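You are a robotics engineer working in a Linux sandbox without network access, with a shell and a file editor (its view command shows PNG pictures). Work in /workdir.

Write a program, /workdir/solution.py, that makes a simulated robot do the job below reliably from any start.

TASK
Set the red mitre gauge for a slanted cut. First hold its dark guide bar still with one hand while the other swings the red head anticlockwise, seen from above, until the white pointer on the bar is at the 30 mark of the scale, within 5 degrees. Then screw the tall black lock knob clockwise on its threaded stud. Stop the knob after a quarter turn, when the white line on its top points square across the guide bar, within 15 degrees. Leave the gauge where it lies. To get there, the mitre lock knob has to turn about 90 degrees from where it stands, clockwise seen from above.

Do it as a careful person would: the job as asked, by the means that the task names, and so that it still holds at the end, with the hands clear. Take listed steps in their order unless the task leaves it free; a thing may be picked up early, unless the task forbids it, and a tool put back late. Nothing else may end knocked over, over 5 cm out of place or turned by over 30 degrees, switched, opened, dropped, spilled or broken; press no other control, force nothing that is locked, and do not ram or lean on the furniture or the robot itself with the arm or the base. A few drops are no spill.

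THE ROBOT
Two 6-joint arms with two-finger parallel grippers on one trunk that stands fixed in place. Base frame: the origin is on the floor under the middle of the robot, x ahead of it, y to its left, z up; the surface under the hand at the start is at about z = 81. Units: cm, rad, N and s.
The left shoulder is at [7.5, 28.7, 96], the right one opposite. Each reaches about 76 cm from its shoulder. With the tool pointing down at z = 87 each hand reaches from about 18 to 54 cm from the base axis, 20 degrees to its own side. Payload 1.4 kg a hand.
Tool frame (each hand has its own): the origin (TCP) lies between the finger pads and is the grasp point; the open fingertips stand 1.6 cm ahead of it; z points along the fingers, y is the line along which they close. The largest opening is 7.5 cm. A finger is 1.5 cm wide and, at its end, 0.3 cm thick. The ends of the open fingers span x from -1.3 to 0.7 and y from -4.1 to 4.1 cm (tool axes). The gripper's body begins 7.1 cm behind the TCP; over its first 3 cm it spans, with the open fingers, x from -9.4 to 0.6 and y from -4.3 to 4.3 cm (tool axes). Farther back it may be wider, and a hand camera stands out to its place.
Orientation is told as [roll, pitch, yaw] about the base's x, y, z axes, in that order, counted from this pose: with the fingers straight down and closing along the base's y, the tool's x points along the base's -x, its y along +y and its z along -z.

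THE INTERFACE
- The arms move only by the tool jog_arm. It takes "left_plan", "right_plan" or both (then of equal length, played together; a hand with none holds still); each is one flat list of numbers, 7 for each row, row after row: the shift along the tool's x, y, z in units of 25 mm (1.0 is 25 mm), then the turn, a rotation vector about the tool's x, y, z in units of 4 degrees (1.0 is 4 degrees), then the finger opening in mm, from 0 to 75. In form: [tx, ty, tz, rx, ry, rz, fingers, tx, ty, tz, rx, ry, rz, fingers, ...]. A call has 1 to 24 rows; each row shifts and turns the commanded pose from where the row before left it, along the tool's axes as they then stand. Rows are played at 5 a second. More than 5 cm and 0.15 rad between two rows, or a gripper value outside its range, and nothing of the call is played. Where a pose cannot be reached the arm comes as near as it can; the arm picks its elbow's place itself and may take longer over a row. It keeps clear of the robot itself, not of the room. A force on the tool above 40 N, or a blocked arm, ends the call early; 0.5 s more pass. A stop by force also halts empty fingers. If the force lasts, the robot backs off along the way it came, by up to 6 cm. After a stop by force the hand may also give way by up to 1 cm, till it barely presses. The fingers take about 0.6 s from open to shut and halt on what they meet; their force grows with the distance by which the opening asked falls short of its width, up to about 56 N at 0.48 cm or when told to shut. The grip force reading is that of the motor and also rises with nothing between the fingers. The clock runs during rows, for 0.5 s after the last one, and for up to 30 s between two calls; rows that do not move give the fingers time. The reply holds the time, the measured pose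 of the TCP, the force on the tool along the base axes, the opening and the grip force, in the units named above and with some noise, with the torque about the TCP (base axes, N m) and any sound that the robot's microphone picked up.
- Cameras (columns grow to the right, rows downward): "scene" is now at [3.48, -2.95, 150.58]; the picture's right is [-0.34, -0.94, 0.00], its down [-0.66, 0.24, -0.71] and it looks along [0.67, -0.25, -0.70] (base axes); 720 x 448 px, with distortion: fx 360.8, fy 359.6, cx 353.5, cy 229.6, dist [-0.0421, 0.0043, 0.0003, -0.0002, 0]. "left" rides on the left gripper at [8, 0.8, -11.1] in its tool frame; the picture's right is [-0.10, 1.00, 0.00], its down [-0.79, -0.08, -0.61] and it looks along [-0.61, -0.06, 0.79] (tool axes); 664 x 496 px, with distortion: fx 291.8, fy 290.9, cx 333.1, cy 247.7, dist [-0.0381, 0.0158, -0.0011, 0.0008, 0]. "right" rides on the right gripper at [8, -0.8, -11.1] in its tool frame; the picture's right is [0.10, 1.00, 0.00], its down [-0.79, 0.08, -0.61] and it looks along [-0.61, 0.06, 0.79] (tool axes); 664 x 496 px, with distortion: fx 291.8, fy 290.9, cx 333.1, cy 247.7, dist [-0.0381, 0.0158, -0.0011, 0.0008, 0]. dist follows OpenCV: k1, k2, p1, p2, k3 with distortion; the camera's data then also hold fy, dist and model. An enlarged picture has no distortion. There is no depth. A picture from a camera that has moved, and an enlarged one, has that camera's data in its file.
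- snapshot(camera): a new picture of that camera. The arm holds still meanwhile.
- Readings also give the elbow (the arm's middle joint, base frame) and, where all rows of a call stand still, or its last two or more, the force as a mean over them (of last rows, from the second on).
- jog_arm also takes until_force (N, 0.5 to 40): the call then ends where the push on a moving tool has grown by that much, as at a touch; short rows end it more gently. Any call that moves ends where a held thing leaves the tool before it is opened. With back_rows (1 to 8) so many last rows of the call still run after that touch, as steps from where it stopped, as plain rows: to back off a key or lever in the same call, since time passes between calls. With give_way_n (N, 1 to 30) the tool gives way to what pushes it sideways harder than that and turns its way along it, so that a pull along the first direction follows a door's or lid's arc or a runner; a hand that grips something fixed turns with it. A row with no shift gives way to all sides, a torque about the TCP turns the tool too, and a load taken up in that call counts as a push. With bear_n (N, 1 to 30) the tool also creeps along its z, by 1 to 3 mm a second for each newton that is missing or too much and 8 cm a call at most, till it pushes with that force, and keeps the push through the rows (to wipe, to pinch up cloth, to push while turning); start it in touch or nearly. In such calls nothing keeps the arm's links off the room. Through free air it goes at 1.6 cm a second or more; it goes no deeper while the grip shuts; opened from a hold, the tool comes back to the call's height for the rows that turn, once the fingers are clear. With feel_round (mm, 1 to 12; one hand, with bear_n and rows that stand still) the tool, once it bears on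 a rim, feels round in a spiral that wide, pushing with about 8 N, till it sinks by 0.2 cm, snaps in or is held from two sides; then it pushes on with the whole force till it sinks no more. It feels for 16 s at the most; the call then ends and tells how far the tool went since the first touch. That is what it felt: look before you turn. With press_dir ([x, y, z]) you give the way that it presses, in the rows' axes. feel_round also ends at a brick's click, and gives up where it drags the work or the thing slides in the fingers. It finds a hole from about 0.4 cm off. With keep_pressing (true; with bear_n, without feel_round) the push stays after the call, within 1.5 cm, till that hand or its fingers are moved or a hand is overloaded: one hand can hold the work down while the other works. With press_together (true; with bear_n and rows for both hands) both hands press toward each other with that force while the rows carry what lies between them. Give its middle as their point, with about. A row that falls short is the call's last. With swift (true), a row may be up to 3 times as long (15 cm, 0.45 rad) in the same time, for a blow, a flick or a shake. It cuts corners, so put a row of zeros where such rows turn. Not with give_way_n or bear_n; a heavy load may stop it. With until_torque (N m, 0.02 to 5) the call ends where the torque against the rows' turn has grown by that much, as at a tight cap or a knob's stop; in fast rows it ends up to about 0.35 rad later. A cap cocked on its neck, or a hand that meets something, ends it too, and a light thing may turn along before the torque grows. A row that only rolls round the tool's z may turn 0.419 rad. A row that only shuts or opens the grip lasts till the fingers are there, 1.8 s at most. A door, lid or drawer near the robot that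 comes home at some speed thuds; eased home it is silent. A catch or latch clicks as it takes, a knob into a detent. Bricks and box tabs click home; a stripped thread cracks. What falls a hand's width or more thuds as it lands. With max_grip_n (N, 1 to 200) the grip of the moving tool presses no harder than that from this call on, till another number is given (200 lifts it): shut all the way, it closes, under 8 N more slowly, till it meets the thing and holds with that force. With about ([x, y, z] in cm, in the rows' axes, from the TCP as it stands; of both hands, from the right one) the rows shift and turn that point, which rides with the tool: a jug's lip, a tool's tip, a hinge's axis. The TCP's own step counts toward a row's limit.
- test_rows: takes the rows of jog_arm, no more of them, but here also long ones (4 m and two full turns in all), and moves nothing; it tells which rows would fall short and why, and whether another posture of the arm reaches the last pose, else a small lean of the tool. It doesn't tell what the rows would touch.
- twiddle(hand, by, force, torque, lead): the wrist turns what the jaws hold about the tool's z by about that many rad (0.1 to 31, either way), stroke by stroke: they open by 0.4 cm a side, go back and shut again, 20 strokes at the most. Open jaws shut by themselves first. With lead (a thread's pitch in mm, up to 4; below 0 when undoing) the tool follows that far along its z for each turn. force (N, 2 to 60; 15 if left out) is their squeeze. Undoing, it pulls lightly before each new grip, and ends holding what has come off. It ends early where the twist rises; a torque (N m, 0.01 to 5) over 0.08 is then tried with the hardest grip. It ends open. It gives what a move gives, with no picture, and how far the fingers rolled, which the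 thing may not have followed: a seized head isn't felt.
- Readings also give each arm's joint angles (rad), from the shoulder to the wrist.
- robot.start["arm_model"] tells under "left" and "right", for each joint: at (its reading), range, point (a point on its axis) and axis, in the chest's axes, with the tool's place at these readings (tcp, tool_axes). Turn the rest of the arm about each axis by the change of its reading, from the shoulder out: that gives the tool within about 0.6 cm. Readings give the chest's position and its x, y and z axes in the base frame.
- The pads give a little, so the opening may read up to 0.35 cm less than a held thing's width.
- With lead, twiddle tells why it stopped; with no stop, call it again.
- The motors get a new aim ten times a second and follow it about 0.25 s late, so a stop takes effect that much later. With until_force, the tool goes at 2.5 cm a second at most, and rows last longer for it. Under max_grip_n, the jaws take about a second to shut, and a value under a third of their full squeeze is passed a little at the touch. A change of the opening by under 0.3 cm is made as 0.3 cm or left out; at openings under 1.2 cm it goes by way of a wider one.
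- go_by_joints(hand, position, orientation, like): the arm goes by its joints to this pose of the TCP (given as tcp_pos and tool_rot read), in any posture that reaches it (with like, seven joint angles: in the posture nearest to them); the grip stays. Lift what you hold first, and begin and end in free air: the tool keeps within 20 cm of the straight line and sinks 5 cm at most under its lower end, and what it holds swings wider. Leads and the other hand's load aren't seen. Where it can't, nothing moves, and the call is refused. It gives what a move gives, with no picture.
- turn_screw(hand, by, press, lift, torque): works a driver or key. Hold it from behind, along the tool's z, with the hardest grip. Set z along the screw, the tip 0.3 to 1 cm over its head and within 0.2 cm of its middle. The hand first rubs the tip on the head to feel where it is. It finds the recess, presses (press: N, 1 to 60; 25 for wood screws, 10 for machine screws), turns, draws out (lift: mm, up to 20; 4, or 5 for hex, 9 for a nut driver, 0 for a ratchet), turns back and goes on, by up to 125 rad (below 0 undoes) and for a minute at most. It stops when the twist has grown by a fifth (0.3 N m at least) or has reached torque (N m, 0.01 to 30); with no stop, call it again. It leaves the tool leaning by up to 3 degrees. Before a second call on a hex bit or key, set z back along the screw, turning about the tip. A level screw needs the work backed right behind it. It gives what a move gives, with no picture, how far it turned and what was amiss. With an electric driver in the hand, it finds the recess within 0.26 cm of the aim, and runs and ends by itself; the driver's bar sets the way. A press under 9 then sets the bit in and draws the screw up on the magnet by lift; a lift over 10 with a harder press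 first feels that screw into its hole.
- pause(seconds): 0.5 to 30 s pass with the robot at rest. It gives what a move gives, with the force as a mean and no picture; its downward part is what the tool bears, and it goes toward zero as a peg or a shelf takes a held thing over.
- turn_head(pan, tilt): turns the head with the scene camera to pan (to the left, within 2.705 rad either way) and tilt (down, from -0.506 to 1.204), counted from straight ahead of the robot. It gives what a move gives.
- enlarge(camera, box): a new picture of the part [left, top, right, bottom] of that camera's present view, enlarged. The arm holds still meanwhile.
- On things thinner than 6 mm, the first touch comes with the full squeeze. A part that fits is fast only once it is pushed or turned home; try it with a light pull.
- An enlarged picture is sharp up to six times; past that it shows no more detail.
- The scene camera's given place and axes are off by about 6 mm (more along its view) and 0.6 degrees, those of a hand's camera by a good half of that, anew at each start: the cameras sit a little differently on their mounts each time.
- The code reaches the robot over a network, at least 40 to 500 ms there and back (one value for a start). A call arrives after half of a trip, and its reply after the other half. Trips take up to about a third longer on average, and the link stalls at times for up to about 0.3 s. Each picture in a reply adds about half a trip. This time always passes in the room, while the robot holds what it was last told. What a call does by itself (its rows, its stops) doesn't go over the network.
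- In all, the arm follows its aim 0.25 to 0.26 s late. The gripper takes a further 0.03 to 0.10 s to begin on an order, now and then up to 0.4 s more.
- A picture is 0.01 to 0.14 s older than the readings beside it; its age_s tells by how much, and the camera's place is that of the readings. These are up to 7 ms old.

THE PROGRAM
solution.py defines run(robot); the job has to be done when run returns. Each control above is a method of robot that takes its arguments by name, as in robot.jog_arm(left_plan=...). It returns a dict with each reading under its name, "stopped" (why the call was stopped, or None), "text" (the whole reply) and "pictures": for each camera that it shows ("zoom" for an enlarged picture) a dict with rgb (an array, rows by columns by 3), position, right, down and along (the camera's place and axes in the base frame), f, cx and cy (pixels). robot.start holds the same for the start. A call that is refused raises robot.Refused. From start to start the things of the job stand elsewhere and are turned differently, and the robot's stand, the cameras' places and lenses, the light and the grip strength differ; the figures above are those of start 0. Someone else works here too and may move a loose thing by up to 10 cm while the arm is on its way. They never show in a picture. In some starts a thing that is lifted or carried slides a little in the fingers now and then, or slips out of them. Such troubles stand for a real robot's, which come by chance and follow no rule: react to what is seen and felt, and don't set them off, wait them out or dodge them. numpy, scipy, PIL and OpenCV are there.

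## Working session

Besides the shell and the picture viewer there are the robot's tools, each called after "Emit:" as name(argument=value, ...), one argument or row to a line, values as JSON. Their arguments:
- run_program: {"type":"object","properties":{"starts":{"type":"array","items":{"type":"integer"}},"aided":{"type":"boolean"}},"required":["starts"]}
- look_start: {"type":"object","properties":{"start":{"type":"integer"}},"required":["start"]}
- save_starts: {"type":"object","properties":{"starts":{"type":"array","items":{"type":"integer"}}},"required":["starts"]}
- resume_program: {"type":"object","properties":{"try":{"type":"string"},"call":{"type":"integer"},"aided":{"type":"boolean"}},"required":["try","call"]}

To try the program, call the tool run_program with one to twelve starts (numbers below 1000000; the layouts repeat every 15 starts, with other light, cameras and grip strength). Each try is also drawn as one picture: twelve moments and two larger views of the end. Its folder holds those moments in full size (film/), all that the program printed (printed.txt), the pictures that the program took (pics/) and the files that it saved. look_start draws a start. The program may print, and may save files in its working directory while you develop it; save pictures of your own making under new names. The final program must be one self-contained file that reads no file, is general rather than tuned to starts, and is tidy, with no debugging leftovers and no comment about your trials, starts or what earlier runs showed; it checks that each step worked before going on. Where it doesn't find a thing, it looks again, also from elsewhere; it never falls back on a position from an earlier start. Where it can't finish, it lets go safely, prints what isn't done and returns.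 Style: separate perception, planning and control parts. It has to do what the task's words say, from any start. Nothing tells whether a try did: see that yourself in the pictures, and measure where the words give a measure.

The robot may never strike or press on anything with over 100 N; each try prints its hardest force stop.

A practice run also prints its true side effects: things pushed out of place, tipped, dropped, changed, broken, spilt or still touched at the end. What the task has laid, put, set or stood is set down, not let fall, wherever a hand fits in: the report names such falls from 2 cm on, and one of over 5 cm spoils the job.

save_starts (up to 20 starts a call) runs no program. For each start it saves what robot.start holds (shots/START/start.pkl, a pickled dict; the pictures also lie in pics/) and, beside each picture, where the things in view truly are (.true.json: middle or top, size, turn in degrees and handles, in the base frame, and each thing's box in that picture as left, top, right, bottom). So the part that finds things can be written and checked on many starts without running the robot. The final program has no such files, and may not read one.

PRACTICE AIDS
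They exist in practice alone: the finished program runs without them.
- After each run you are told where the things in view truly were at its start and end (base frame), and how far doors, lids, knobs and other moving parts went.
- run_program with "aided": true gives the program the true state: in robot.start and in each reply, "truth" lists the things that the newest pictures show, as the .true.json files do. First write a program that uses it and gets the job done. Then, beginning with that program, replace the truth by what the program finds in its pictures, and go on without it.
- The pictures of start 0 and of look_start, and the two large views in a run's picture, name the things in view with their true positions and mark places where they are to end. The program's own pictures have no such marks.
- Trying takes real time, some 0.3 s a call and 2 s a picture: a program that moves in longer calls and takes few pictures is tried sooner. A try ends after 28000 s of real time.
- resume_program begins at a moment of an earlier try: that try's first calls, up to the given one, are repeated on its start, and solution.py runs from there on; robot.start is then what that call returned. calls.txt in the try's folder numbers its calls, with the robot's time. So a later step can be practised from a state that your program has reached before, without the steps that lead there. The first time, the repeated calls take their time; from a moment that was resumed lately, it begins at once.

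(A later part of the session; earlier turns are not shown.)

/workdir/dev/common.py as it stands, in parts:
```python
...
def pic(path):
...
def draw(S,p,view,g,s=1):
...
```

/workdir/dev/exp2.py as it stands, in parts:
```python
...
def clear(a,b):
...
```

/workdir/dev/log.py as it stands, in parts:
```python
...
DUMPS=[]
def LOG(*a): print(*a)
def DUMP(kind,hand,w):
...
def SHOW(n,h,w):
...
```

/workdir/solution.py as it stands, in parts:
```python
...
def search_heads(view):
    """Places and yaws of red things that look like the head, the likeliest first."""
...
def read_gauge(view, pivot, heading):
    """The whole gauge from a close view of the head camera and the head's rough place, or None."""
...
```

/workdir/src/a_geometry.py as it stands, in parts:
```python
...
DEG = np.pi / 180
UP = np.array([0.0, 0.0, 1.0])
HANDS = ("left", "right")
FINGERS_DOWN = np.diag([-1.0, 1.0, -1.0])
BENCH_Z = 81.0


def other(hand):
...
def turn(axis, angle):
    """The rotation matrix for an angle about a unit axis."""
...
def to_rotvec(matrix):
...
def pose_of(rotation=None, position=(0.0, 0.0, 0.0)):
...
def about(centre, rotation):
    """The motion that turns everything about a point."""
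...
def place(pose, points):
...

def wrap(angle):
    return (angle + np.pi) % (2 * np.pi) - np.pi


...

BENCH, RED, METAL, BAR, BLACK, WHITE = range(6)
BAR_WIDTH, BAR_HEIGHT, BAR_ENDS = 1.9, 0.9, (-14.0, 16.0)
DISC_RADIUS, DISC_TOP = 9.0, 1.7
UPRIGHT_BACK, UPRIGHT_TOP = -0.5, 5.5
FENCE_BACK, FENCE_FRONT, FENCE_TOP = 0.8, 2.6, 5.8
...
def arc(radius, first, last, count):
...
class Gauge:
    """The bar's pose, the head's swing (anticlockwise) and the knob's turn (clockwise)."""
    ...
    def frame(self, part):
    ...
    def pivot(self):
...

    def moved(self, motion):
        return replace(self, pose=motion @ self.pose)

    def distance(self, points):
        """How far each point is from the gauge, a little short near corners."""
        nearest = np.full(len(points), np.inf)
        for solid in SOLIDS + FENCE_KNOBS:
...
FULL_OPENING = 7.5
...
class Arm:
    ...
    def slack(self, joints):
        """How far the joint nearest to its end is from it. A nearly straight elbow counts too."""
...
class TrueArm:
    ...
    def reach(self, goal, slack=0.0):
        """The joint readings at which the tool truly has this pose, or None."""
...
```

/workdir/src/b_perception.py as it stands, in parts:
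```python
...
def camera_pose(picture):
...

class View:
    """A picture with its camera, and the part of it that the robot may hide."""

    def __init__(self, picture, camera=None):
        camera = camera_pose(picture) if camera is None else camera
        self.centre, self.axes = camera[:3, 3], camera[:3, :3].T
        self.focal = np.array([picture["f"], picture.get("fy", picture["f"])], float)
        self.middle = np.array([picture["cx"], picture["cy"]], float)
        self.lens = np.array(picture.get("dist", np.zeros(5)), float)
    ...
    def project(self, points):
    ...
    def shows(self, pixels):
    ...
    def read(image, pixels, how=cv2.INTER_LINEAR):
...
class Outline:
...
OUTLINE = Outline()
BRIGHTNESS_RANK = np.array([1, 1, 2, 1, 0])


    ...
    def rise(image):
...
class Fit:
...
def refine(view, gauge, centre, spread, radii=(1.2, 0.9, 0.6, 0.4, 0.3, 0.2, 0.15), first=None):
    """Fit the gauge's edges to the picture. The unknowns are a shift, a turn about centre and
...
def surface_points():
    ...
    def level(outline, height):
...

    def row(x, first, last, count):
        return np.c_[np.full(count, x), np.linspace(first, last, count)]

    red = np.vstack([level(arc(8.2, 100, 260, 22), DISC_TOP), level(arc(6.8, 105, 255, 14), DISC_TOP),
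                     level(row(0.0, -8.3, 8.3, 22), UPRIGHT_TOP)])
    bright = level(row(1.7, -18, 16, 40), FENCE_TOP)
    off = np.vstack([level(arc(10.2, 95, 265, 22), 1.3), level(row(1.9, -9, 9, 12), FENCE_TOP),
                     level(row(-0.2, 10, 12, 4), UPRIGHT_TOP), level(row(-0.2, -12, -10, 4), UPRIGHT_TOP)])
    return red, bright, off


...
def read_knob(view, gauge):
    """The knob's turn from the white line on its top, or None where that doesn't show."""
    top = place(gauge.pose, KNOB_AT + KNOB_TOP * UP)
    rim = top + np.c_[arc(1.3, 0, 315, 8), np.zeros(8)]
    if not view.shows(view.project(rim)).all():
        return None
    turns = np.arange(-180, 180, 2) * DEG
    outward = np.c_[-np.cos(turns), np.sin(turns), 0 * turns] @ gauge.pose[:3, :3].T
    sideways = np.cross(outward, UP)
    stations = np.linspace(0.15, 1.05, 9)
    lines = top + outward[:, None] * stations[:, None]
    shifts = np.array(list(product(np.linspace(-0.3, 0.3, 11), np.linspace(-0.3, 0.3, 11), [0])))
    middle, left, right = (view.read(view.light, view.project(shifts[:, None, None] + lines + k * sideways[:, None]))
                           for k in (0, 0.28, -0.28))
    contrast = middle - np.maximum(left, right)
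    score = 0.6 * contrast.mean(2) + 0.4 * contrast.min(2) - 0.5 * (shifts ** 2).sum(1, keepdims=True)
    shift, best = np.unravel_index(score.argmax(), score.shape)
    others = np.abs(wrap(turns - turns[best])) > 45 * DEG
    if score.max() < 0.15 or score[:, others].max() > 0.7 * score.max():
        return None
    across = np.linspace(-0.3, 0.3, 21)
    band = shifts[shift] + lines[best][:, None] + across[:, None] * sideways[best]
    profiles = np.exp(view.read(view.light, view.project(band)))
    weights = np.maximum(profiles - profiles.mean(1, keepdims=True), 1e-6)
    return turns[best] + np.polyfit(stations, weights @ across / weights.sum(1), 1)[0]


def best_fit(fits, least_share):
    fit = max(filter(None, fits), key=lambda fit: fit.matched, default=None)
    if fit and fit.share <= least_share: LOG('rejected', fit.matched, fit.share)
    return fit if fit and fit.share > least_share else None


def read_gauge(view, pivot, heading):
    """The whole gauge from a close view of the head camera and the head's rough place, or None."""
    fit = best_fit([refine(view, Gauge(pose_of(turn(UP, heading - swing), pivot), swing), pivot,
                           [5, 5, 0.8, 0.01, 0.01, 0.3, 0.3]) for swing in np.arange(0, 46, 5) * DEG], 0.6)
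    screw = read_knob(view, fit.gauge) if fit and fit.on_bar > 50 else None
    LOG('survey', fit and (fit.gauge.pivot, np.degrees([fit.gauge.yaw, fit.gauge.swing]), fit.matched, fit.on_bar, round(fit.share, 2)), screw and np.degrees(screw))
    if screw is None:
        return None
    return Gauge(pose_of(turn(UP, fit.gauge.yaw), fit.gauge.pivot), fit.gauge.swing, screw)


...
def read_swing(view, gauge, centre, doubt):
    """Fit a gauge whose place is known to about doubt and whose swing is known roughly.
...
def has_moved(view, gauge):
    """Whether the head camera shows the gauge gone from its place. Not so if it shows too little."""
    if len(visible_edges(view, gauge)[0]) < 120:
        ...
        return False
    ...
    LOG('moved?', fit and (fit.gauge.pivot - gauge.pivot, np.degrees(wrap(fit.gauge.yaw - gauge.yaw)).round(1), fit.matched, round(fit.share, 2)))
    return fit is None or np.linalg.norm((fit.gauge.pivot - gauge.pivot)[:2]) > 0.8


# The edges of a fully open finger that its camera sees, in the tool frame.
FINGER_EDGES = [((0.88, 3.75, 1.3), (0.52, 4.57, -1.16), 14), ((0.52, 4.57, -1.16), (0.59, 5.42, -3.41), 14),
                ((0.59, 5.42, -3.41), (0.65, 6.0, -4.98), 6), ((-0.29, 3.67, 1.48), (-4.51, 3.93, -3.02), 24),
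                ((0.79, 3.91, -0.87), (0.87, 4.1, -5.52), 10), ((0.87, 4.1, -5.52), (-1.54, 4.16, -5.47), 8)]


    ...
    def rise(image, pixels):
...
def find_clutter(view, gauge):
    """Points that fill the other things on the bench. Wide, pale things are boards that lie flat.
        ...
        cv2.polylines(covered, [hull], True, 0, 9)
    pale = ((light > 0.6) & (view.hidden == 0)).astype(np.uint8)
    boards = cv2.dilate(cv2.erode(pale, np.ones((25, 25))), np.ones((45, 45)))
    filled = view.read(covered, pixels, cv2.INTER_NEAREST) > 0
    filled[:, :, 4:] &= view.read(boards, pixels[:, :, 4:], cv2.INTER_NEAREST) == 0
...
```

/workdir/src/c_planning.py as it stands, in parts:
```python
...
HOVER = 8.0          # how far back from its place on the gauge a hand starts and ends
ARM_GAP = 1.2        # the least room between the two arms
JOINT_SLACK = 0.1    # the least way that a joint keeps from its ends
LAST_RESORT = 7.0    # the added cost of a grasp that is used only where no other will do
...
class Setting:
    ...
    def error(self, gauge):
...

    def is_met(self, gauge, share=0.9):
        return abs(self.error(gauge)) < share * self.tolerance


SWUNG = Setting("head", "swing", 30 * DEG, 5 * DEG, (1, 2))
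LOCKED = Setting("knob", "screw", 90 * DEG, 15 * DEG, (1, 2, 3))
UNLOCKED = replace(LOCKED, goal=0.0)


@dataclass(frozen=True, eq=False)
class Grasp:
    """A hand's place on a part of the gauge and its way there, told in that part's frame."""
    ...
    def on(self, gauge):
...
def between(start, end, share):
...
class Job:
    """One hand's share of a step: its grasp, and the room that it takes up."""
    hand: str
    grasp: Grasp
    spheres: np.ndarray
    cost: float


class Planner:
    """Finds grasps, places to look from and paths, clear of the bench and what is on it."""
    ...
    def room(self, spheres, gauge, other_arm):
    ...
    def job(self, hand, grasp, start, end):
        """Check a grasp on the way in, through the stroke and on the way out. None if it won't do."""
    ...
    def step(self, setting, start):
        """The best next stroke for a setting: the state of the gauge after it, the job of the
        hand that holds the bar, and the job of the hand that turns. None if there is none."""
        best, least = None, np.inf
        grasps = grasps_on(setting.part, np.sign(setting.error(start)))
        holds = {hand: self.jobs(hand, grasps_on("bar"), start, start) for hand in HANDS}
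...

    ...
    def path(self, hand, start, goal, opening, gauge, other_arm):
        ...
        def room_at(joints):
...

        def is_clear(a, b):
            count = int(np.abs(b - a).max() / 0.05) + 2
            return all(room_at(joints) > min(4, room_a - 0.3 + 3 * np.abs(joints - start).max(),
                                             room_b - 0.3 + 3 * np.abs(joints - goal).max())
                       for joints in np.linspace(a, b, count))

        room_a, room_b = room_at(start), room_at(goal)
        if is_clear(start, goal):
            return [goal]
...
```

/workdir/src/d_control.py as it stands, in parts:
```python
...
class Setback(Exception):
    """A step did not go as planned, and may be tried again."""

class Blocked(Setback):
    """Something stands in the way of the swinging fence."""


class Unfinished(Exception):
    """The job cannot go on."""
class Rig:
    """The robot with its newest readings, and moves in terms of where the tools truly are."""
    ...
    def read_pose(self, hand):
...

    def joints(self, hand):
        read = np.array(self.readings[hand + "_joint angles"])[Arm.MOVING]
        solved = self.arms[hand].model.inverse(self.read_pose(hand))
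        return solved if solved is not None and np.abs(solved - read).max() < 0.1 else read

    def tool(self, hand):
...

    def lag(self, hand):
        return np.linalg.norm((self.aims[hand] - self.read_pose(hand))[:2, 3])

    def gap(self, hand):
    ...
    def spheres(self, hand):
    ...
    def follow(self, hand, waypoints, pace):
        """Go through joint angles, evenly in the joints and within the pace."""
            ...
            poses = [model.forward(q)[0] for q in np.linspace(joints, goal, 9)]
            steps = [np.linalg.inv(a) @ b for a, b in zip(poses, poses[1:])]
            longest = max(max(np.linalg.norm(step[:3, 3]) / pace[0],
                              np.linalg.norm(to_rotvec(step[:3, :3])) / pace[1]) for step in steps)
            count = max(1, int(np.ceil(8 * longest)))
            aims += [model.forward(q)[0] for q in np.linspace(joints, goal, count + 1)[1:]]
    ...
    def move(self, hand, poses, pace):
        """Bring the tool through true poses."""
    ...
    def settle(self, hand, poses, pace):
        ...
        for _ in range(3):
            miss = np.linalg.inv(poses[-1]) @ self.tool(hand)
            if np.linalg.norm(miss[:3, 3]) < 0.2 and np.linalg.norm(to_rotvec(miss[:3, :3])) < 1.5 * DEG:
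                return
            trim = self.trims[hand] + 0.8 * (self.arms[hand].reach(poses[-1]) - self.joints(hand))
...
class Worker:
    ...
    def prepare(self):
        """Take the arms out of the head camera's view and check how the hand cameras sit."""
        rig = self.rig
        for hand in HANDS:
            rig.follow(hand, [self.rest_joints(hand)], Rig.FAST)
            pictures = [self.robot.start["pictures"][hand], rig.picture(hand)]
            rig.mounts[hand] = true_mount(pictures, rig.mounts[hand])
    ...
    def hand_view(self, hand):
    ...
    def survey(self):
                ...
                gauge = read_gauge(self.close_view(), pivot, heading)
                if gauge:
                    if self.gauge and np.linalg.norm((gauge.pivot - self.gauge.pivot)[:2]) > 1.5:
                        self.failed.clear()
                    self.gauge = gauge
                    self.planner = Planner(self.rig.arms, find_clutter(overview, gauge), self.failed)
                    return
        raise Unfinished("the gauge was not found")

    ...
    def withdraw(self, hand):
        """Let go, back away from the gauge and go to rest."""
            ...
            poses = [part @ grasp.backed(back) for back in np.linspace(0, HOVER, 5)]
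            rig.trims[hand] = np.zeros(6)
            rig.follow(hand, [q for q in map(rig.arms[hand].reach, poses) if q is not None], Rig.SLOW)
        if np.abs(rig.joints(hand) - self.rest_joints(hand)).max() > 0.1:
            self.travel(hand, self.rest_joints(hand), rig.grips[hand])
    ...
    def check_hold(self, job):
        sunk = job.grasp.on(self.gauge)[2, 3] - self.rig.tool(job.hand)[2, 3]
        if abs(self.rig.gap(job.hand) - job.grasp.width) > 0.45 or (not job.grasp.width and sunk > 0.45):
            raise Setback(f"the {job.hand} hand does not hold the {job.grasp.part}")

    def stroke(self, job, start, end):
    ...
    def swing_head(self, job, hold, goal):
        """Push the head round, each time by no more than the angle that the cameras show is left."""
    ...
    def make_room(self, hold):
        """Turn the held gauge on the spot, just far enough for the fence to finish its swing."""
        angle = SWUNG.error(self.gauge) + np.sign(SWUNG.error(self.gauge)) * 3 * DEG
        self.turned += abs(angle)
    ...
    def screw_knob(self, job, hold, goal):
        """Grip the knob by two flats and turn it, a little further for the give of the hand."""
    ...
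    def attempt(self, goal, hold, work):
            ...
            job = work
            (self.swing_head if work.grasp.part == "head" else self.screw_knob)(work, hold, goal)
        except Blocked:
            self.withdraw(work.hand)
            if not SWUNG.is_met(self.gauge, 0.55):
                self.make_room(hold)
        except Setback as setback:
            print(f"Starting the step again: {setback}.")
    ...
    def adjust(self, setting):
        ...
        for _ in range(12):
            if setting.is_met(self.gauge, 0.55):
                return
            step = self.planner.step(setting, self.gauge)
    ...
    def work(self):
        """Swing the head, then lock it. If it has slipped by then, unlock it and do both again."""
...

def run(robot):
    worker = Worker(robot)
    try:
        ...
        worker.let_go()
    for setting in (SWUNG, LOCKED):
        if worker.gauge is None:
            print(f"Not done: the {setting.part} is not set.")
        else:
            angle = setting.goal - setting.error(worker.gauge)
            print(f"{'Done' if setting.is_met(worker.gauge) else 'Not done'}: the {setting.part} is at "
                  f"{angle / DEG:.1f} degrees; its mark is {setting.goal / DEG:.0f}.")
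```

View /workdir/runs/012_start1/pics/008_zoom.png

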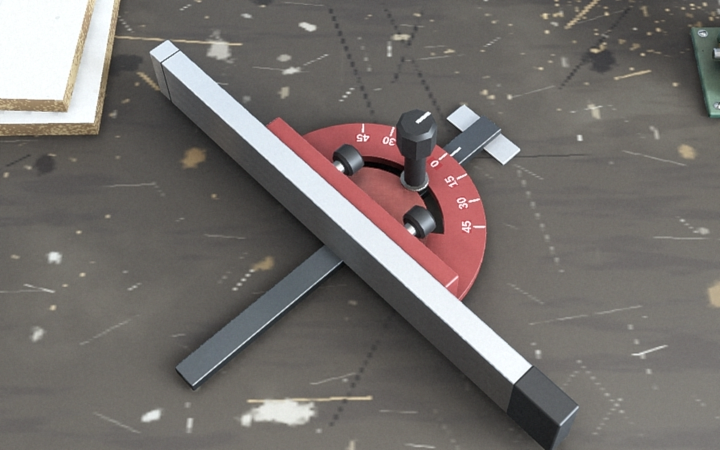

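```bash
cd /workdir && cp -r src src_backup_c4 && awk 'length>100 && !/LOG\(|SHOW\(|DUMP\(/ {print FILENAME":"FNR": "$0}' src/*.py; python -m pyflakes --version; python -m black --version; python -m pycodestyle --version; python --version
```

```text
src/a_geometry.py:76:     return np.array([a[1] * b[2] - a[2] * b[1], a[2] * b[0] - a[0] * b[2], a[0] * b[1] - a[1] * b[0]])
src/a_geometry.py:264:         return min((joints - self.limits[:, 0]).min(), (self.limits[:, 1] - joints).min(), bent - 0.4)
src/a_geometry.py:308:         miss = np.r_[seen[:3, 3] - tool[:3, 3] - self.shift, to_rotvec(seen[:3, :3] @ tool[:3, :3].T)]
src/b_perception.py:223:     red = np.vstack([level(arc(8.2, 100, 260, 22), DISC_TOP), level(arc(6.8, 105, 255, 14), DISC_TOP),
src/b_perception.py:227:                      level(row(-0.2, 10, 12, 4), UPRIGHT_TOP), level(row(-0.2, -12, -10, 4), UPRIGHT_TOP)])
src/b_perception.py:235:     is_bright = np.clip((view.light - np.median(view.light) - 0.15) / 0.45, 0, 1) * (is_red < 0) * 2 - 1
src/b_perception.py:241:         for spots, image, worth in ((red, is_red, 0.5), (bright, is_bright, 0.25), (off, -is_red, 0.25)):
src/b_perception.py:243:             score = score + worth * (view.read(image.astype(np.float32), pixels) * view.shows(pixels)).mean(1)
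src/b_perception.py:251:     mask = cv2.morphologyEx((view.redness > 0.15).astype(np.uint8), cv2.MORPH_CLOSE, np.ones((5, 5)))
src/b_perception.py:258:             found.append(rough_head(view, np.r_[spot[:2], BENCH_Z], 7.2, np.arange(0, 360, 6) * DEG))
src/b_perception.py:274:     middle, left, right = (view.read(view.light, view.project(shifts[:, None, None] + lines + k * sideways[:, None]))
src/b_perception.py:277:     score = 0.6 * contrast.mean(2) + 0.4 * contrast.min(2) - 0.5 * (shifts ** 2).sum(1, keepdims=True)
src/b_perception.py:298:                            [5, 5, 0.8, 0.01, 0.01, 0.3, 0.3]) for swing in np.arange(0, 46, 5) * DEG], 0.6)
src/b_perception.py:328:     """Whether the head camera shows the gauge gone from its place. Not so if it shows too little."""
src/b_perception.py:338: FINGER_EDGES = [((0.88, 3.75, 1.3), (0.52, 4.57, -1.16), 14), ((0.52, 4.57, -1.16), (0.59, 5.42, -3.41), 14),
src/b_perception.py:339:                 ((0.59, 5.42, -3.41), (0.65, 6.0, -4.98), 6), ((-0.29, 3.67, 1.48), (-4.51, 3.93, -3.02), 24),
src/b_perception.py:340:                 ((0.79, 3.91, -0.87), (0.87, 4.1, -5.52), 10), ((0.87, 4.1, -5.52), (-1.54, 4.16, -5.47), 8)]
src/b_perception.py:360:         edge = np.array([np.hypot(rise(view.light, pixels) / 0.12, rise(view.blueness, pixels) / 0.035)
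src/b_perception.py:369:     grid = np.meshgrid(np.arange(28, 92, 2), np.arange(-70, 71, 2), gauge.pivot[2] + np.arange(14), indexing="ij")
src/b_perception.py:372:     light, redness, blueness = (cv2.medianBlur(image, 5) - np.median(view.read(image, pixels[:, :, 0]))
src/c_planning.py:149:         return (self.clutter.query(spheres[:, :3], distance_upper_bound=15)[0] - spheres[:, 3]).min() - 1
src/c_planning.py:157:         """Check a grasp on the way in, through the stroke and on the way out. None if it won't do."""
src/c_planning.py:165:             postures.append(arm.reach(grasp.on(gauge) if back is None else grasp.off(gauge, back), JOINT_SLACK))
src/c_planning.py:204:             end = replace(start, **{setting.angle: getattr(start, setting.angle) + setting.error(start) / strokes})
src/c_planning.py:228:             worth = (in_picture * past_fingers * steepness).mean() - 0.02 * np.linalg.norm(shift) - 0.3 * tilt
src/c_planning.py:230:             if joints is not None and self.room(arm.spheres(joints, FULL_OPENING), gauge, other_arm) > 4:
src/c_planning.py:251:         vias = start + draw.uniform(0, 1, (400, 6)) * (goal - start) + draw.normal(0, 0.25, (400, 6))
src/c_planning.py:253:             if arm.model.slack(via) > JOINT_SLACK and room_at(via) > 4 and is_clear(via, goal) and is_clear(start, via):
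src/d_control.py:27:         self.mounts = {hand: np.linalg.inv(self.read_pose(hand)) @ camera_pose(robot.start["pictures"][hand])
src/d_control.py:58:             plan += [*(step[:3, 3] / 2.5), *(to_rotvec(step[:3, :3]) / (4 * DEG)), 10 * self.grips[hand]]
src/d_control.py:100:             if np.linalg.norm(miss[:3, 3]) < 0.2 and np.linalg.norm(to_rotvec(miss[:3, :3])) < 1.5 * DEG:
src/d_control.py:114:     HEAD_POSES = [(0.0, 0.98), (-0.4, 0.9), (0.4, 0.9), (0.0, 1.2), (-0.8, 0.8), (0.8, 0.8), (0.0, 0.7)]
src/d_control.py:169:                     self.planner = Planner(self.rig.arms, find_clutter(overview, gauge), self.failed)
src/d_control.py:195:         fits += [read_swing(self.hand_view(hand), guess, self.rig.tool(hand)[:3, 3], 0.5) for hand in HANDS]
src/d_control.py:206:             hand, rig.joints(hand), goal, max(opening, rig.gap(hand)), self.gauge, rig.spheres(other(hand)))
src/d_control.py:235:             rig.follow(hand, [q for q in map(rig.arms[hand].reach, poses) if q is not None], Rig.SLOW)
src/d_control.py:267:         if abs(self.rig.gap(job.hand) - job.grasp.width) > 0.45 or (not job.grasp.width and sunk > 0.45):
src/d_control.py:274:         self.rig.move(job.hand, [job.grasp.on(between(start, end, share)) for share in shares], Rig.SLOW)
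src/d_control.py:277:         """Push the head round, each time by no more than the angle that the cameras show is left."""
src/d_control.py:282:         aim = replace(self.gauge, swing=self.gauge.swing - job.grasp.stand_off / job.grasp.pose[1, 3])
src/d_control.py:292:             gained, trailing = sense * (self.gauge.swing - before), sense * (aim.swing - self.gauge.swing)
src/d_control.py:303:         print(f"The fence is blocked: turning the gauge on the spot by {abs(angle) / DEG:.0f} degrees.")
src/d_control.py:306:         motions = [about(self.gauge.pivot, turn(UP, -angle * share)) for share in (0.25, 0.5, 0.75, 1)]
src/d_control.py:371:         for hand in sorted(HANDS, key=lambda hand: hand in self.engaged and self.engaged[hand].part == "bar"):
src/d_control.py:391:             print(f"{'Done' if setting.is_met(worker.gauge) else 'Not done'}: the {setting.part} is at "
Python 3.13.15
python3.13: No module named pyflakes
python3.13: No module named black
python3.13: No module named pycodestyle
```

```bash
cd /workdir && cat > dev/tidy.py <<'E'
def patch(path, pairs):
    s = open(path).read()
    for a, b in pairs:
        assert s.count(a) == 1, (path, s.count(a), a)
        s = s.replace(a, b)
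    open(path, 'w').write(s)

patch('src/a_geometry.py', [
('''    return np.array([a[1] * b[2] - a[2] * b[1], a[2] * b[0] - a[0] * b[2], a[0] * b[1] - a[1] * b[0]])
''', '''    """The cross product of two single vectors, much quicker than numpy's."""
    (ax, ay, az), (bx, by, bz) = a, b
    return np.array([ay * bz - az * by, az * bx - ax * bz, ax * by - ay * bx])
'''),
('''        return min((joints - self.limits[:, 0]).min(), (self.limits[:, 1] - joints).min(), bent - 0.4)
''', '''        lowest, highest = self.limits.T
        return min((joints - lowest).min(), (highest - joints).min(), bent - 0.4)
'''),
('''        miss = np.r_[seen[:3, 3] - tool[:3, 3] - self.shift, to_rotvec(seen[:3, :3] @ tool[:3, :3].T)]
''', '''        miss = np.r_[seen[:3, 3] - tool[:3, 3] - self.shift,
                     to_rotvec(seen[:3, :3] @ tool[:3, :3].T)]
'''),
('''def wrap(angle):''', '''def apart(pose, another):
    """The distance and the angle between two poses."""
    step = np.linalg.inv(pose) @ another
    return np.array([np.linalg.norm(step[:3, 3]), np.linalg.norm(to_rotvec(step[:3, :3]))])


def wrap(angle):'''),
('''    def moved(self, motion):
        return replace(self, pose=motion @ self.pose)
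''', '''    def moved(self, motion):
        return replace(self, pose=motion @ self.pose)

    def shift_from(self, gauge):
        return np.linalg.norm((self.pivot - gauge.pivot)[:2])
'''),
('''BENCH_Z = 81.0
''', '''BENCH_Z = 81.0   # about; the head camera measures it
'''),
('''BENCH, RED, METAL, BAR, BLACK, WHITE = range(6)
''', '''BENCH, RED, METAL, BAR, BLACK, WHITE = range(6)   # colours
'''),
])

patch('src/b_perception.py', [
('''BRIGHTNESS_RANK = np.array([1, 1, 2, 1, 0])
''', '''BRIGHTNESS_RANK = np.array([1, 1, 2, 1, 0])   # of BENCH, RED, METAL, BAR and BLACK
'''),
('''    def row(x, first, last, count):
        return np.c_[np.full(count, x), np.linspace(first, last, count)]

    red = np.vstack([level(arc(8.2, 100, 260, 22), DISC_TOP), level(arc(6.8, 105, 255, 14), DISC_TOP),
                     level(row(0.0, -8.3, 8.3, 22), UPRIGHT_TOP)])
    bright = level(row(1.7, -18, 16, 40), FENCE_TOP)
    off = np.vstack([level(arc(10.2, 95, 265, 22), 1.3), level(row(1.9, -9, 9, 12), FENCE_TOP),
                     level(row(-0.2, 10, 12, 4), UPRIGHT_TOP), level(row(-0.2, -12, -10, 4), UPRIGHT_TOP)])
    return red, bright, off
''', '''    def row(x, first, last, count, height):
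        return np.linspace((x, first, height), (x, last, height), count)

    red = np.vstack([level(arc(8.2, 100, 260, 22), DISC_TOP),
                     level(arc(6.8, 105, 255, 14), DISC_TOP), row(0, -8.3, 8.3, 22, UPRIGHT_TOP)])
    bright = row(1.7, -18, 16, 40, FENCE_TOP)
    off = np.vstack([level(arc(10.2, 95, 265, 22), 1.3), row(1.9, -9, 9, 12, FENCE_TOP),
                     row(-0.2, 10, 12, 4, UPRIGHT_TOP), row(-0.2, -12, -10, 4, UPRIGHT_TOP)])
    return red, bright, off
'''),
('''    is_bright = np.clip((view.light - np.median(view.light) - 0.15) / 0.45, 0, 1) * (is_red < 0) * 2 - 1
''', '''    brightness = np.clip((view.light - np.median(view.light) - 0.15) / 0.45, 0, 1)
    is_bright = np.where(is_red < 0, brightness, 0) * 2 - 1
    clues = [(red, 0.5 * is_red), (bright, 0.25 * is_bright), (off, -0.25 * is_red)]
'''),
('''        for spots, image, worth in ((red, is_red, 0.5), (bright, is_bright, 0.25), (off, -is_red, 0.25)):
''', '''        for spots, worth in clues:
'''),
('''            score = score + worth * (view.read(image.astype(np.float32), pixels) * view.shows(pixels)).mean(1)
''', '''            score = score + (view.read(worth, pixels) * view.shows(pixels)).mean(1)
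'''),
('''    mask = cv2.morphologyEx((view.redness > 0.15).astype(np.uint8), cv2.MORPH_CLOSE, np.ones((5, 5)))
    _, _, stats, middles = cv2.connectedComponentsWithStats(mask)
    found = []
''', '''    red = morph(view.redness > 0.15, cv2.MORPH_CLOSE, 5)
    _, _, stats, middles = cv2.connectedComponentsWithStats(red)
    found, yaws = [], np.arange(0, 360, 6) * DEG
'''),
('''7.2, np.arange(0, 360, 6) * DEG))''', '''7.2, yaws))'''),
('''class View:''', '''def morph(mask, how, size):
    return cv2.morphologyEx(mask.astype(np.uint8), how, np.ones((size, size)))


class View:'''),
('''    middle, left, right = (view.read(view.light, view.project(shifts[:, None, None] + lines + k * sideways[:, None]))
                           for k in (0, 0.28, -0.28))
''', '''    tried = shifts[:, None, None] + lines
    middle, left, right = (view.read(view.light, view.project(tried + k * sideways[:, None]))
                           for k in (0, 0.28, -0.28))
'''),
('''    score = 0.6 * contrast.mean(2) + 0.4 * contrast.min(2) - 0.5 * (shifts ** 2).sum(1, keepdims=True)
''', '''    score = 0.6 * contrast.mean(2) + 0.4 * contrast.min(2) - 0.5 * (shifts ** 2).sum(1)[:, None]
'''),
('''    band = shifts[shift] + lines[best][:, None] + across''', '''    band = tried[shift, best][:, None] + across'''),
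('''    if fit and fit.share <= least_share: LOG('rejected', fit.matched, fit.share)
''', '''    LOG(*(['rejected', fit.matched, fit.share] if fit and fit.share <= least_share else []))
'''),
('''    fit = best_fit([refine(view, Gauge(pose_of(turn(UP, heading - swing), pivot), swing), pivot,
                           [5, 5, 0.8, 0.01, 0.01, 0.3, 0.3]) for swing in np.arange(0, 46, 5) * DEG], 0.6)
''', '''    guesses = [Gauge(pose_of(turn(UP, heading - swing), pivot), swing)
               for swing in np.arange(0, 46, 5) * DEG]
    spread = [5, 5, 0.8, 0.01, 0.01, 0.3, 0.3]
    fit = best_fit([refine(view, guess, pivot, spread) for guess in guesses], 0.6)
'''),
('''    """Whether the head camera shows the gauge gone from its place. Not so if it shows too little."""
''', '''    """Whether the head camera shows the gauge gone from its place; not if it shows too little."""
'''),
('''np.linalg.norm((fit.gauge.pivot - gauge.pivot)[:2]) > 0.8''', '''fit.gauge.shift_from(gauge) > 0.8'''),
('''# The edges of a fully open finger that its camera sees, in the tool frame.
FINGER_EDGES = [((0.88, 3.75, 1.3), (0.52, 4.57, -1.16), 14), ((0.52, 4.57, -1.16), (0.59, 5.42, -3.41), 14),
                ((0.59, 5.42, -3.41), (0.65, 6.0, -4.98), 6), ((-0.29, 3.67, 1.48), (-4.51, 3.93, -3.02), 24),
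                ((0.79, 3.91, -0.87), (0.87, 4.1, -5.52), 10), ((0.87, 4.1, -5.52), (-1.54, 4.16, -5.47), 8)]
''', '''# The edges of a fully open finger that its camera sees, in the tool frame: from, to, samples.
FINGER_EDGES = [
    ((0.88, 3.75, 1.30), (0.52, 4.57, -1.16), 14),
    ((0.52, 4.57, -1.16), (0.59, 5.42, -3.41), 14),
    ((0.59, 5.42, -3.41), (0.65, 6.00, -4.98), 6),
    ((-0.29, 3.67, 1.48), (-4.51, 3.93, -3.02), 24),
    ((0.79, 3.91, -0.87), (0.87, 4.10, -5.52), 10),
    ((0.87, 4.10, -5.52), (-1.54, 4.16, -5.47), 8),
]
'''),
('''        edge = np.array([np.hypot(rise(view.light, pixels) / 0.12, rise(view.blueness, pixels) / 0.035)
                         for view in views])
''', '''        edge = np.array([np.hypot(rise(view.light, pixels) / 0.12,
                                  rise(view.blueness, pixels) / 0.035) for view in views])
'''),
('''    grid = np.meshgrid(np.arange(28, 92, 2), np.arange(-70, 71, 2), gauge.pivot[2] + np.arange(14), indexing="ij")
    columns = np.stack(grid, -1)
    pixels = view.project(columns)
    light, redness, blueness = (cv2.medianBlur(image, 5) - np.median(view.read(image, pixels[:, :, 0]))
                                for image in (view.light, view.redness, view.blueness))
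    unlike = (light > 0.5) | (light < -0.7) | (np.abs(redness) > 0.045) | (np.abs(blueness) > 0.09)
    covered = cv2.morphologyEx(unlike.astype(np.uint8), cv2.MORPH_OPEN, np.ones((3, 3)))
    covered = cv2.morphologyEx(covered, cv2.MORPH_CLOSE, np.ones((7, 7))) | view.hidden
    off_bench = view.read(covered, pixels[:, :, 0], cv2.INTER_NEAREST).mean(1) > 0.75
    bulky = cv2.morphologyEx(covered, cv2.MORPH_OPEN, np.ones((13, 13)))
    covered &= cv2.dilate(bulky, np.ones((21, 21)))
''', '''    steps = np.arange(28, 92, 2), np.arange(-70, 71, 2), gauge.pivot[2] + np.arange(14)
    columns = np.stack(np.meshgrid(*steps, indexing="ij"), -1)
    pixels = view.project(columns)
    bench = pixels[:, :, 0]
    light, redness, blueness = (cv2.medianBlur(image, 5) - np.median(view.read(image, bench))
                                for image in (view.light, view.redness, view.blueness))
    unlike = (light > 0.5) | (light < -0.7) | (np.abs(redness) > 0.045) | (np.abs(blueness) > 0.09)
    covered = morph(morph(unlike, cv2.MORPH_OPEN, 3), cv2.MORPH_CLOSE, 7) | view.hidden
    off_bench = view.read(covered, bench, cv2.INTER_NEAREST).mean(1) > 0.75
    covered &= morph(morph(covered, cv2.MORPH_OPEN, 13), cv2.MORPH_DILATE, 21)
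'''),
('''    pale = ((light > 0.6) & (view.hidden == 0)).astype(np.uint8)
    boards = cv2.dilate(cv2.erode(pale, np.ones((25, 25))), np.ones((45, 45)))
''', '''    pale = (light > 0.6) & (view.hidden == 0)
    boards = morph(morph(pale, cv2.MORPH_ERODE, 25), cv2.MORPH_DILATE, 45)
'''),
])

patch('src/c_planning.py', [
('''    def is_met(self, gauge, share=0.9):
        return abs(self.error(gauge)) < share * self.tolerance
''', '''    def is_met(self, gauge, share=0.9):
        return abs(self.error(gauge)) < share * self.tolerance

    def is_well_met(self, gauge):
        return self.is_met(gauge, 0.55)

    def after_stroke(self, gauge, strokes):
        """The gauge after the first of so many equal strokes."""
        angle = getattr(gauge, self.angle) + self.error(gauge) / strokes
        return replace(gauge, **{self.angle: angle})
'''),
('''    """One hand's share of a step: its grasp, and the room that it takes up."""
    hand: str
    grasp: Grasp
''', '''    """One hand's share of a step: its grasp, if any, and the room that it takes up."""
    hand: str
    grasp: Grasp | None
'''),
('''        return (self.clutter.query(spheres[:, :3], distance_upper_bound=15)[0] - spheres[:, 3]).min() - 1
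''', '''        distances, _ = self.clutter.query(spheres[:, :3], distance_upper_bound=15)
        return (distances - spheres[:, 3]).min() - 1
'''),
('''        """Check a grasp on the way in, through the stroke and on the way out. None if it won't do."""
''', '''        """Check a grasp on the way in, through the stroke and on the way out. None if it fails."""
'''),
('''            postures.append(arm.reach(grasp.on(gauge) if back is None else grasp.off(gauge, back), JOINT_SLACK))
''', '''            pose = grasp.on(gauge) if back is None else grasp.off(gauge, back)
            postures.append(arm.reach(pose, JOINT_SLACK))
'''),
('''        hand that holds the bar, and the job of the hand that turns. None if there is none."""
''', '''        hand that holds the bar, and the job of the hand that turns. None if there is none.
        The head is swung only with the bar held; the knob may at worst be turned without."""
'''),
('''            end = replace(start, **{setting.angle: getattr(start, setting.angle) + setting.error(start) / strokes})
''', '''            end = setting.after_stroke(start, strokes)
'''),
('''            worth = (in_picture * past_fingers * steepness).mean() - 0.02 * np.linalg.norm(shift) - 0.3 * tilt
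            joints = arm.reach(pose, JOINT_SLACK) if worth > best_worth else None
            if joints is not None and self.room(arm.spheres(joints, FULL_OPENING), gauge, other_arm) > 4:
                best, best_worth = joints, worth
''', '''            seen = (in_picture * past_fingers * steepness).mean()
            worth = seen - 0.02 * np.linalg.norm(shift) - 0.3 * tilt
            joints = arm.reach(pose, JOINT_SLACK) if worth > best_worth else None
            if joints is None:
                continue
            if self.room(arm.spheres(joints, FULL_OPENING), gauge, other_arm) > TRAVEL_GAP:
                best, best_worth = joints, worth
'''),
('''        def is_clear(a, b):
            count = int(np.abs(b - a).max() / 0.05) + 2
            return all(room_at(joints) > min(4, room_a - 0.3 + 3 * np.abs(joints - start).max(),
                                             room_b - 0.3 + 3 * np.abs(joints - goal).max())
                       for joints in np.linspace(a, b, count))

        room_a, room_b = room_at(start), room_at(goal)
''', '''        def room_needed(joints):
            return min(TRAVEL_GAP, room_at_start - 0.3 + 3 * np.abs(joints - start).max(),
                       room_at_goal - 0.3 + 3 * np.abs(joints - goal).max())

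        def is_clear(a, b):
            count = int(np.abs(b - a).max() / 0.05) + 2
            return all(room_at(joints) > room_needed(joints) for joints in np.linspace(a, b, count))

        room_at_start, room_at_goal = room_at(start), room_at(goal)
'''),
('''        vias = start + draw.uniform(0, 1, (400, 6)) * (goal - start) + draw.normal(0, 0.25, (400, 6))
''', '''        vias = start + draw.uniform(0, 1, (400, 6)) * (goal - start)
        vias += draw.normal(0, 0.25, vias.shape)
'''),
('''            if arm.model.slack(via) > JOINT_SLACK and room_at(via) > 4 and is_clear(via, goal) and is_clear(start, via):
''', '''            if (arm.model.slack(via) > JOINT_SLACK and room_at(via) > TRAVEL_GAP
                    and is_clear(via, goal) and is_clear(start, via)):
'''),
('''ARM_GAP = 1.2        # the least room between the two arms
''', '''ARM_GAP = 1.2        # the least room between the two arms at work
TRAVEL_GAP = 4.0     # the least room round an arm on its way
'''),
])

patch('src/d_control.py', [
('''class Blocked(Setback):
    """Something stands in the way of the swinging fence."""


''', ''),
('''        self.mounts = {hand: np.linalg.inv(self.read_pose(hand)) @ camera_pose(robot.start["pictures"][hand])
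                       for hand in HANDS}
''', '''        cameras = {hand: camera_pose(robot.start["pictures"][hand]) for hand in HANDS}
        self.mounts = {hand: np.linalg.inv(self.read_pose(hand)) @ cameras[hand] for hand in HANDS}
'''),
('''    def joints(self, hand):
        read''', '''    def joints(self, hand):
        """The joint angles, taken from the tool's pose where that agrees: it reads more finely."""
        read'''),
('''    def lag(self, hand):
''', '''    def lag(self, hand):
        """How far the tool is held back from its aim, seen from above."""
'''),
('''            plan += [*(step[:3, 3] / 2.5), *(to_rotvec(step[:3, :3]) / (4 * DEG)), 10 * self.grips[hand]]
''', '''            shift, rotation = step[:3, 3] / 2.5, to_rotvec(step[:3, :3]) / (4 * DEG)
            plan += [*shift, *rotation, 10 * self.grips[hand]]
'''),
('''            steps = [np.linalg.inv(a) @ b for a, b in zip(poses, poses[1:])]
            longest = max(max(np.linalg.norm(step[:3, 3]) / pace[0],
                              np.linalg.norm(to_rotvec(step[:3, :3])) / pace[1]) for step in steps)
''', '''            longest = max((apart(a, b) / pace).max() for a, b in zip(poses, poses[1:]))
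'''),
('''            miss = np.linalg.inv(poses[-1]) @ self.tool(hand)
            if np.linalg.norm(miss[:3, 3]) < 0.2 and np.linalg.norm(to_rotvec(miss[:3, :3])) < 1.5 * DEG:
''', '''            distance, angle = apart(poses[-1], self.tool(hand))
            if distance < 0.2 and angle < 1.5 * DEG:
'''),
('''    HEAD_POSES = [(0.0, 0.98), (-0.4, 0.9), (0.4, 0.9), (0.0, 1.2), (-0.8, 0.8), (0.8, 0.8), (0.0, 0.7)]
''', '''    HEAD_POSES = [(0, 0.98), (-0.4, 0.9), (0.4, 0.9), (0, 1.2), (-0.8, 0.8), (0.8, 0.8), (0, 0.7)]
'''),
('''                if gauge:
                    if self.gauge and np.linalg.norm((gauge.pivot - self.gauge.pivot)[:2]) > 1.5:
                        self.failed.clear()
                    self.gauge = gauge
                    self.planner = Planner(self.rig.arms, find_clutter(overview, gauge), self.failed)
                    return
''', '''                if gauge is None:
                    continue
                if self.gauge and gauge.shift_from(self.gauge) > 1.5:
                    self.failed.clear()
                self.gauge = gauge
                self.planner = Planner(self.rig.arms, find_clutter(overview, gauge), self.failed)
                return
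'''),
('''        fits += [read_swing(self.hand_view(hand), guess, self.rig.tool(hand)[:3, 3], 0.5) for hand in HANDS]
''', '''        for hand in HANDS:
            fits.append(read_swing(self.hand_view(hand), guess, self.rig.tool(hand)[:3, 3], 0.5))
'''),
('''        rig = self.rig
        path = None if goal is None else self.planner.path(
            hand, rig.joints(hand), goal, max(opening, rig.gap(hand)), self.gauge, rig.spheres(other(hand)))
''', '''        rig, path = self.rig, None
        if goal is not None:
            path = self.planner.path(hand, rig.joints(hand), goal, max(opening, rig.gap(hand)),
                                     self.gauge, rig.spheres(other(hand)))
'''),
('''            rig.trims[hand] = np.zeros(6)
            rig.follow(hand, [q for q in map(rig.arms[hand].reach, poses) if q is not None], Rig.SLOW)
''', '''            way = [joints for joints in map(rig.arms[hand].reach, poses) if joints is not None]
            rig.trims[hand] = np.zeros(6)
            rig.follow(hand, way, Rig.SLOW)
'''),
('''        sunk = job.grasp.on(self.gauge)[2, 3] - self.rig.tool(job.hand)[2, 3]
        if abs(self.rig.gap(job.hand) - job.grasp.width) > 0.45 or (not job.grasp.width and sunk > 0.45):
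            raise Setback(f"the {job.hand} hand does not hold the {job.grasp.part}")
''', '''        """Pinching fingers must have the part's width between them, pressing ones its height."""
        hand, grasp = job.hand, job.grasp
        sunk = 0 if grasp.width else grasp.on(self.gauge)[2, 3] - self.rig.tool(hand)[2, 3]
        if abs(self.rig.gap(hand) - grasp.width) > 0.45 or sunk > 0.45:
            raise Setback(f"the {hand} hand does not hold the {grasp.part}")
'''),
('''        self.rig.move(job.hand, [job.grasp.on(between(start, end, share)) for share in shares], Rig.SLOW)
''', '''        poses = [job.grasp.on(between(start, end, share)) for share in shares]
        self.rig.move(job.hand, poses, Rig.SLOW)
'''),
('''        """Push the head round, each time by no more than the angle that the cameras show is left."""
''', '''        """Push the head round bit by bit, by as much as the cameras show is left."""
'''),
('''        aim = replace(self.gauge, swing=self.gauge.swing - job.grasp.stand_off / job.grasp.pose[1, 3])
''', '''        play = job.grasp.stand_off / job.grasp.pose[1, 3]
        aim = replace(self.gauge, swing=self.gauge.swing - play)
'''),
('''            gained, trailing = sense * (self.gauge.swing - before), sense * (aim.swing - self.gauge.swing)
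            if gained < 0.3 * step and trailing > 12 * DEG:
                trouble = Blocked if self.rig.lag(job.hand) > 0.9 else Setback
                raise trouble("the head does not follow the push")
''', '''            gained = sense * (self.gauge.swing - before)
            if gained < 0.3 * step and sense * (aim.swing - self.gauge.swing) > 12 * DEG:
                if self.rig.lag(job.hand) < 0.9:
                    raise Setback("the fingers have missed the head")
                self.withdraw(job.hand)
                self.make_room(hold)
                return
'''),
('''        """Turn the held gauge on the spot, just far enough for the fence to finish its swing."""
''', '''        """Turn the held gauge on the spot, just far enough for a blocked fence to swing on."""
        if SWUNG.is_well_met(self.gauge):
            return
'''),
('''        print(f"The fence is blocked: turning the gauge on the spot by {abs(angle) / DEG:.0f} degrees.")
''', '''        print(f"The fence is blocked: turning the whole gauge by {abs(angle) / DEG:.0f} degrees.")
'''),
('''        motions = [about(self.gauge.pivot, turn(UP, -angle * share)) for share in (0.25, 0.5, 0.75, 1)]
''', '''        motions = [about(self.gauge.pivot, turn(UP, -angle * k / 4)) for k in range(1, 5)]
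'''),
('''            (self.swing_head if work.grasp.part == "head" else self.screw_knob)(work, hold, goal)
        except Blocked:
            self.withdraw(work.hand)
            if not SWUNG.is_met(self.gauge, 0.55):
                self.make_room(hold)
''', '''            if work.grasp.part == "head":
                self.swing_head(work, hold, goal)
            else:
                self.screw_knob(work, hold, goal)
'''),
('''            if setting.is_met(self.gauge, 0.55):
''', '''            if setting.is_well_met(self.gauge):
'''),
('''        for hand in sorted(HANDS, key=lambda hand: hand in self.engaged and self.engaged[hand].part == "bar"):
            try:
                if self.planner:
                    self.withdraw(hand)
''', '''        """Take both hands away, the one that holds the bar last."""
        holding = [hand for hand, grasp in self.engaged.items() if grasp.part == "bar"]
        for hand in sorted(HANDS, key=holding.count) if self.gauge else ():
            try:
                self.withdraw(hand)
'''),
('''def run(robot):
''', '''def report(gauge):
    if gauge is None:
        print("Not done: neither the head nor the knob is set.")
        return
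    for setting in (SWUNG, LOCKED):
        verdict = "Done" if setting.is_met(gauge) else "Not done"
        angle = setting.goal - setting.error(gauge)
        print(f"{verdict}: the {setting.part} is at {angle / DEG:.1f} degrees; "
              f"its mark is {setting.goal / DEG:.0f}.")


def run(robot):
'''),
('''    for setting in (SWUNG, LOCKED):
        if worker.gauge is None:
            print(f"Not done: the {setting.part} is not set.")
        else:
            angle = setting.goal - setting.error(worker.gauge)
            print(f"{'Done' if setting.is_met(worker.gauge) else 'Not done'}: the {setting.part} is at "
                  f"{angle / DEG:.1f} degrees; its mark is {setting.goal / DEG:.0f}.")
''', '''    report(worker.gauge)
'''),
])
E
python dev/tidy.py && sed -i 's/^def LOG(\*a): print(\*a)/def LOG(*a):\n    if a: print(*a)/' dev/log.py
cat > final.sh <<'E'
#!/bin/sh
cd /workdir
python - <<'P'
import glob,re
parts=[]
for f in sorted(glob.glob('src/*.py')):
    parts.append(''.join(l for l in open(f) if not re.match(r'\s*(LOG|SHOW|DUMP)\(',l)).strip('\n'))
open('solution.py','w').write('\n\n\n'.join(parts)+'\n')
P
python -c "import solution"; awk 'length>100 {print FNR": "$0}' solution.py; grep -n "LOG\|SHOW\|DUMP" solution.py; wc solution.py
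E
chmod +x final.sh; ./final.sh
```

```text
 1400  7952 65856 solution.py
```

```bash
cd /workdir && cat > dev/t20.py <<'E'
import sys,time; sys.path.insert(0,'/workdir/dev')
from common import *
def load2(d,name):
    src=''.join(open(f).read()+'\n' for f in sorted(glob.glob(f'/workdir/{d}/*.py')))
    m=types.ModuleType(name); sys.modules[name]=m; exec(compile(src,name,'exec'),m.__dict__); m.LOG=lambda *a:None; return m
A=load2('src_backup_c4','A'); B=load2('src','B')
for run in ['012_start1','012_start21','010_start0','014_start14']:
    res=[]
    for S in (A,B):
        p=pic(sorted(glob.glob(f'/workdir/runs/{run}/pics/*_scene.png'))[1]); v=S.View(p)
        H=S.search_heads(v)
        z=S.View(pic(sorted(glob.glob(f'/workdir/runs/{run}/pics/*_zoom.png'))[0]))
        g=S.read_gauge(z,H[0][1],H[0][2]); c=S.find_clutter(v,g)
        res.append((round(float(H[0][0]),4),g.pivot,np.degrees([g.yaw,g.swing,g.screw]),len(c),c.sum(0)))
    print(run,*res,sep='\n  ')
E
python dev/t20.py; python - <<'E'
import ast,builtins,re
src=open('/workdir/solution.py').read(); t=ast.parse(src)
names=[]
for n in ast.walk(t):
    if isinstance(n,(ast.FunctionDef,ast.ClassDef)): names.append(n.name)
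for n in t.body:
    if isinstance(n,ast.Assign):
        for x in ast.walk(n.targets[0]):
            if isinstance(x,ast.Name): names.append(x.id)
print('unused',[n for n in set(names) if len(re.findall(r'\b'+n+r'\b',src))<2])
E
```

```text
012_start1
  (0.8973, array([42.09,  2.31, 81.47]), array([134.07,   0.03,  -0.19]), 1885, array([122647.46,  28268.73, 158980.37]))
  (0.8973, array([42.09,  2.31, 81.47]), array([134.07,   0.03,  -0.19]), 1885, array([122647.46,  28268.73, 158980.37]))
012_start21
  (0.8776, array([39.68, 14.65, 80.25]), array([-88.28,  -0.13,   1.45]), 1896, array([130914.69,  24460.65, 157696.53]))
  (0.8776, array([39.68, 14.65, 80.25]), array([-88.28,  -0.13,   1.45]), 1896, array([130914.69,  24460.65, 157696.53]))
010_start0
  (0.8608, array([57.87,  0.16, 79.77]), array([176.31,  -0.33,  -0.02]), 1880, array([124339.16,  23733.87, 155410.86]))
  (0.8608, array([57.87,  0.16, 79.77]), array([176.31,  -0.33,  -0.02]), 1880, array([124339.16,  23733.87, 155410.86]))
014_start14
  (0.8758, array([ 59.26, -16.58,  80.18]), array([-86.03,  -0.07,   2.33]), 1649, array([117749.36,  21699.47, 136854.63]))
  (0.8758, array([ 59.26, -16.58,  80.18]), array([-86.03,  -0.07,   2.33]), 1649, array([117749.36,  21699.47, 136854.63]))
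unused []
```

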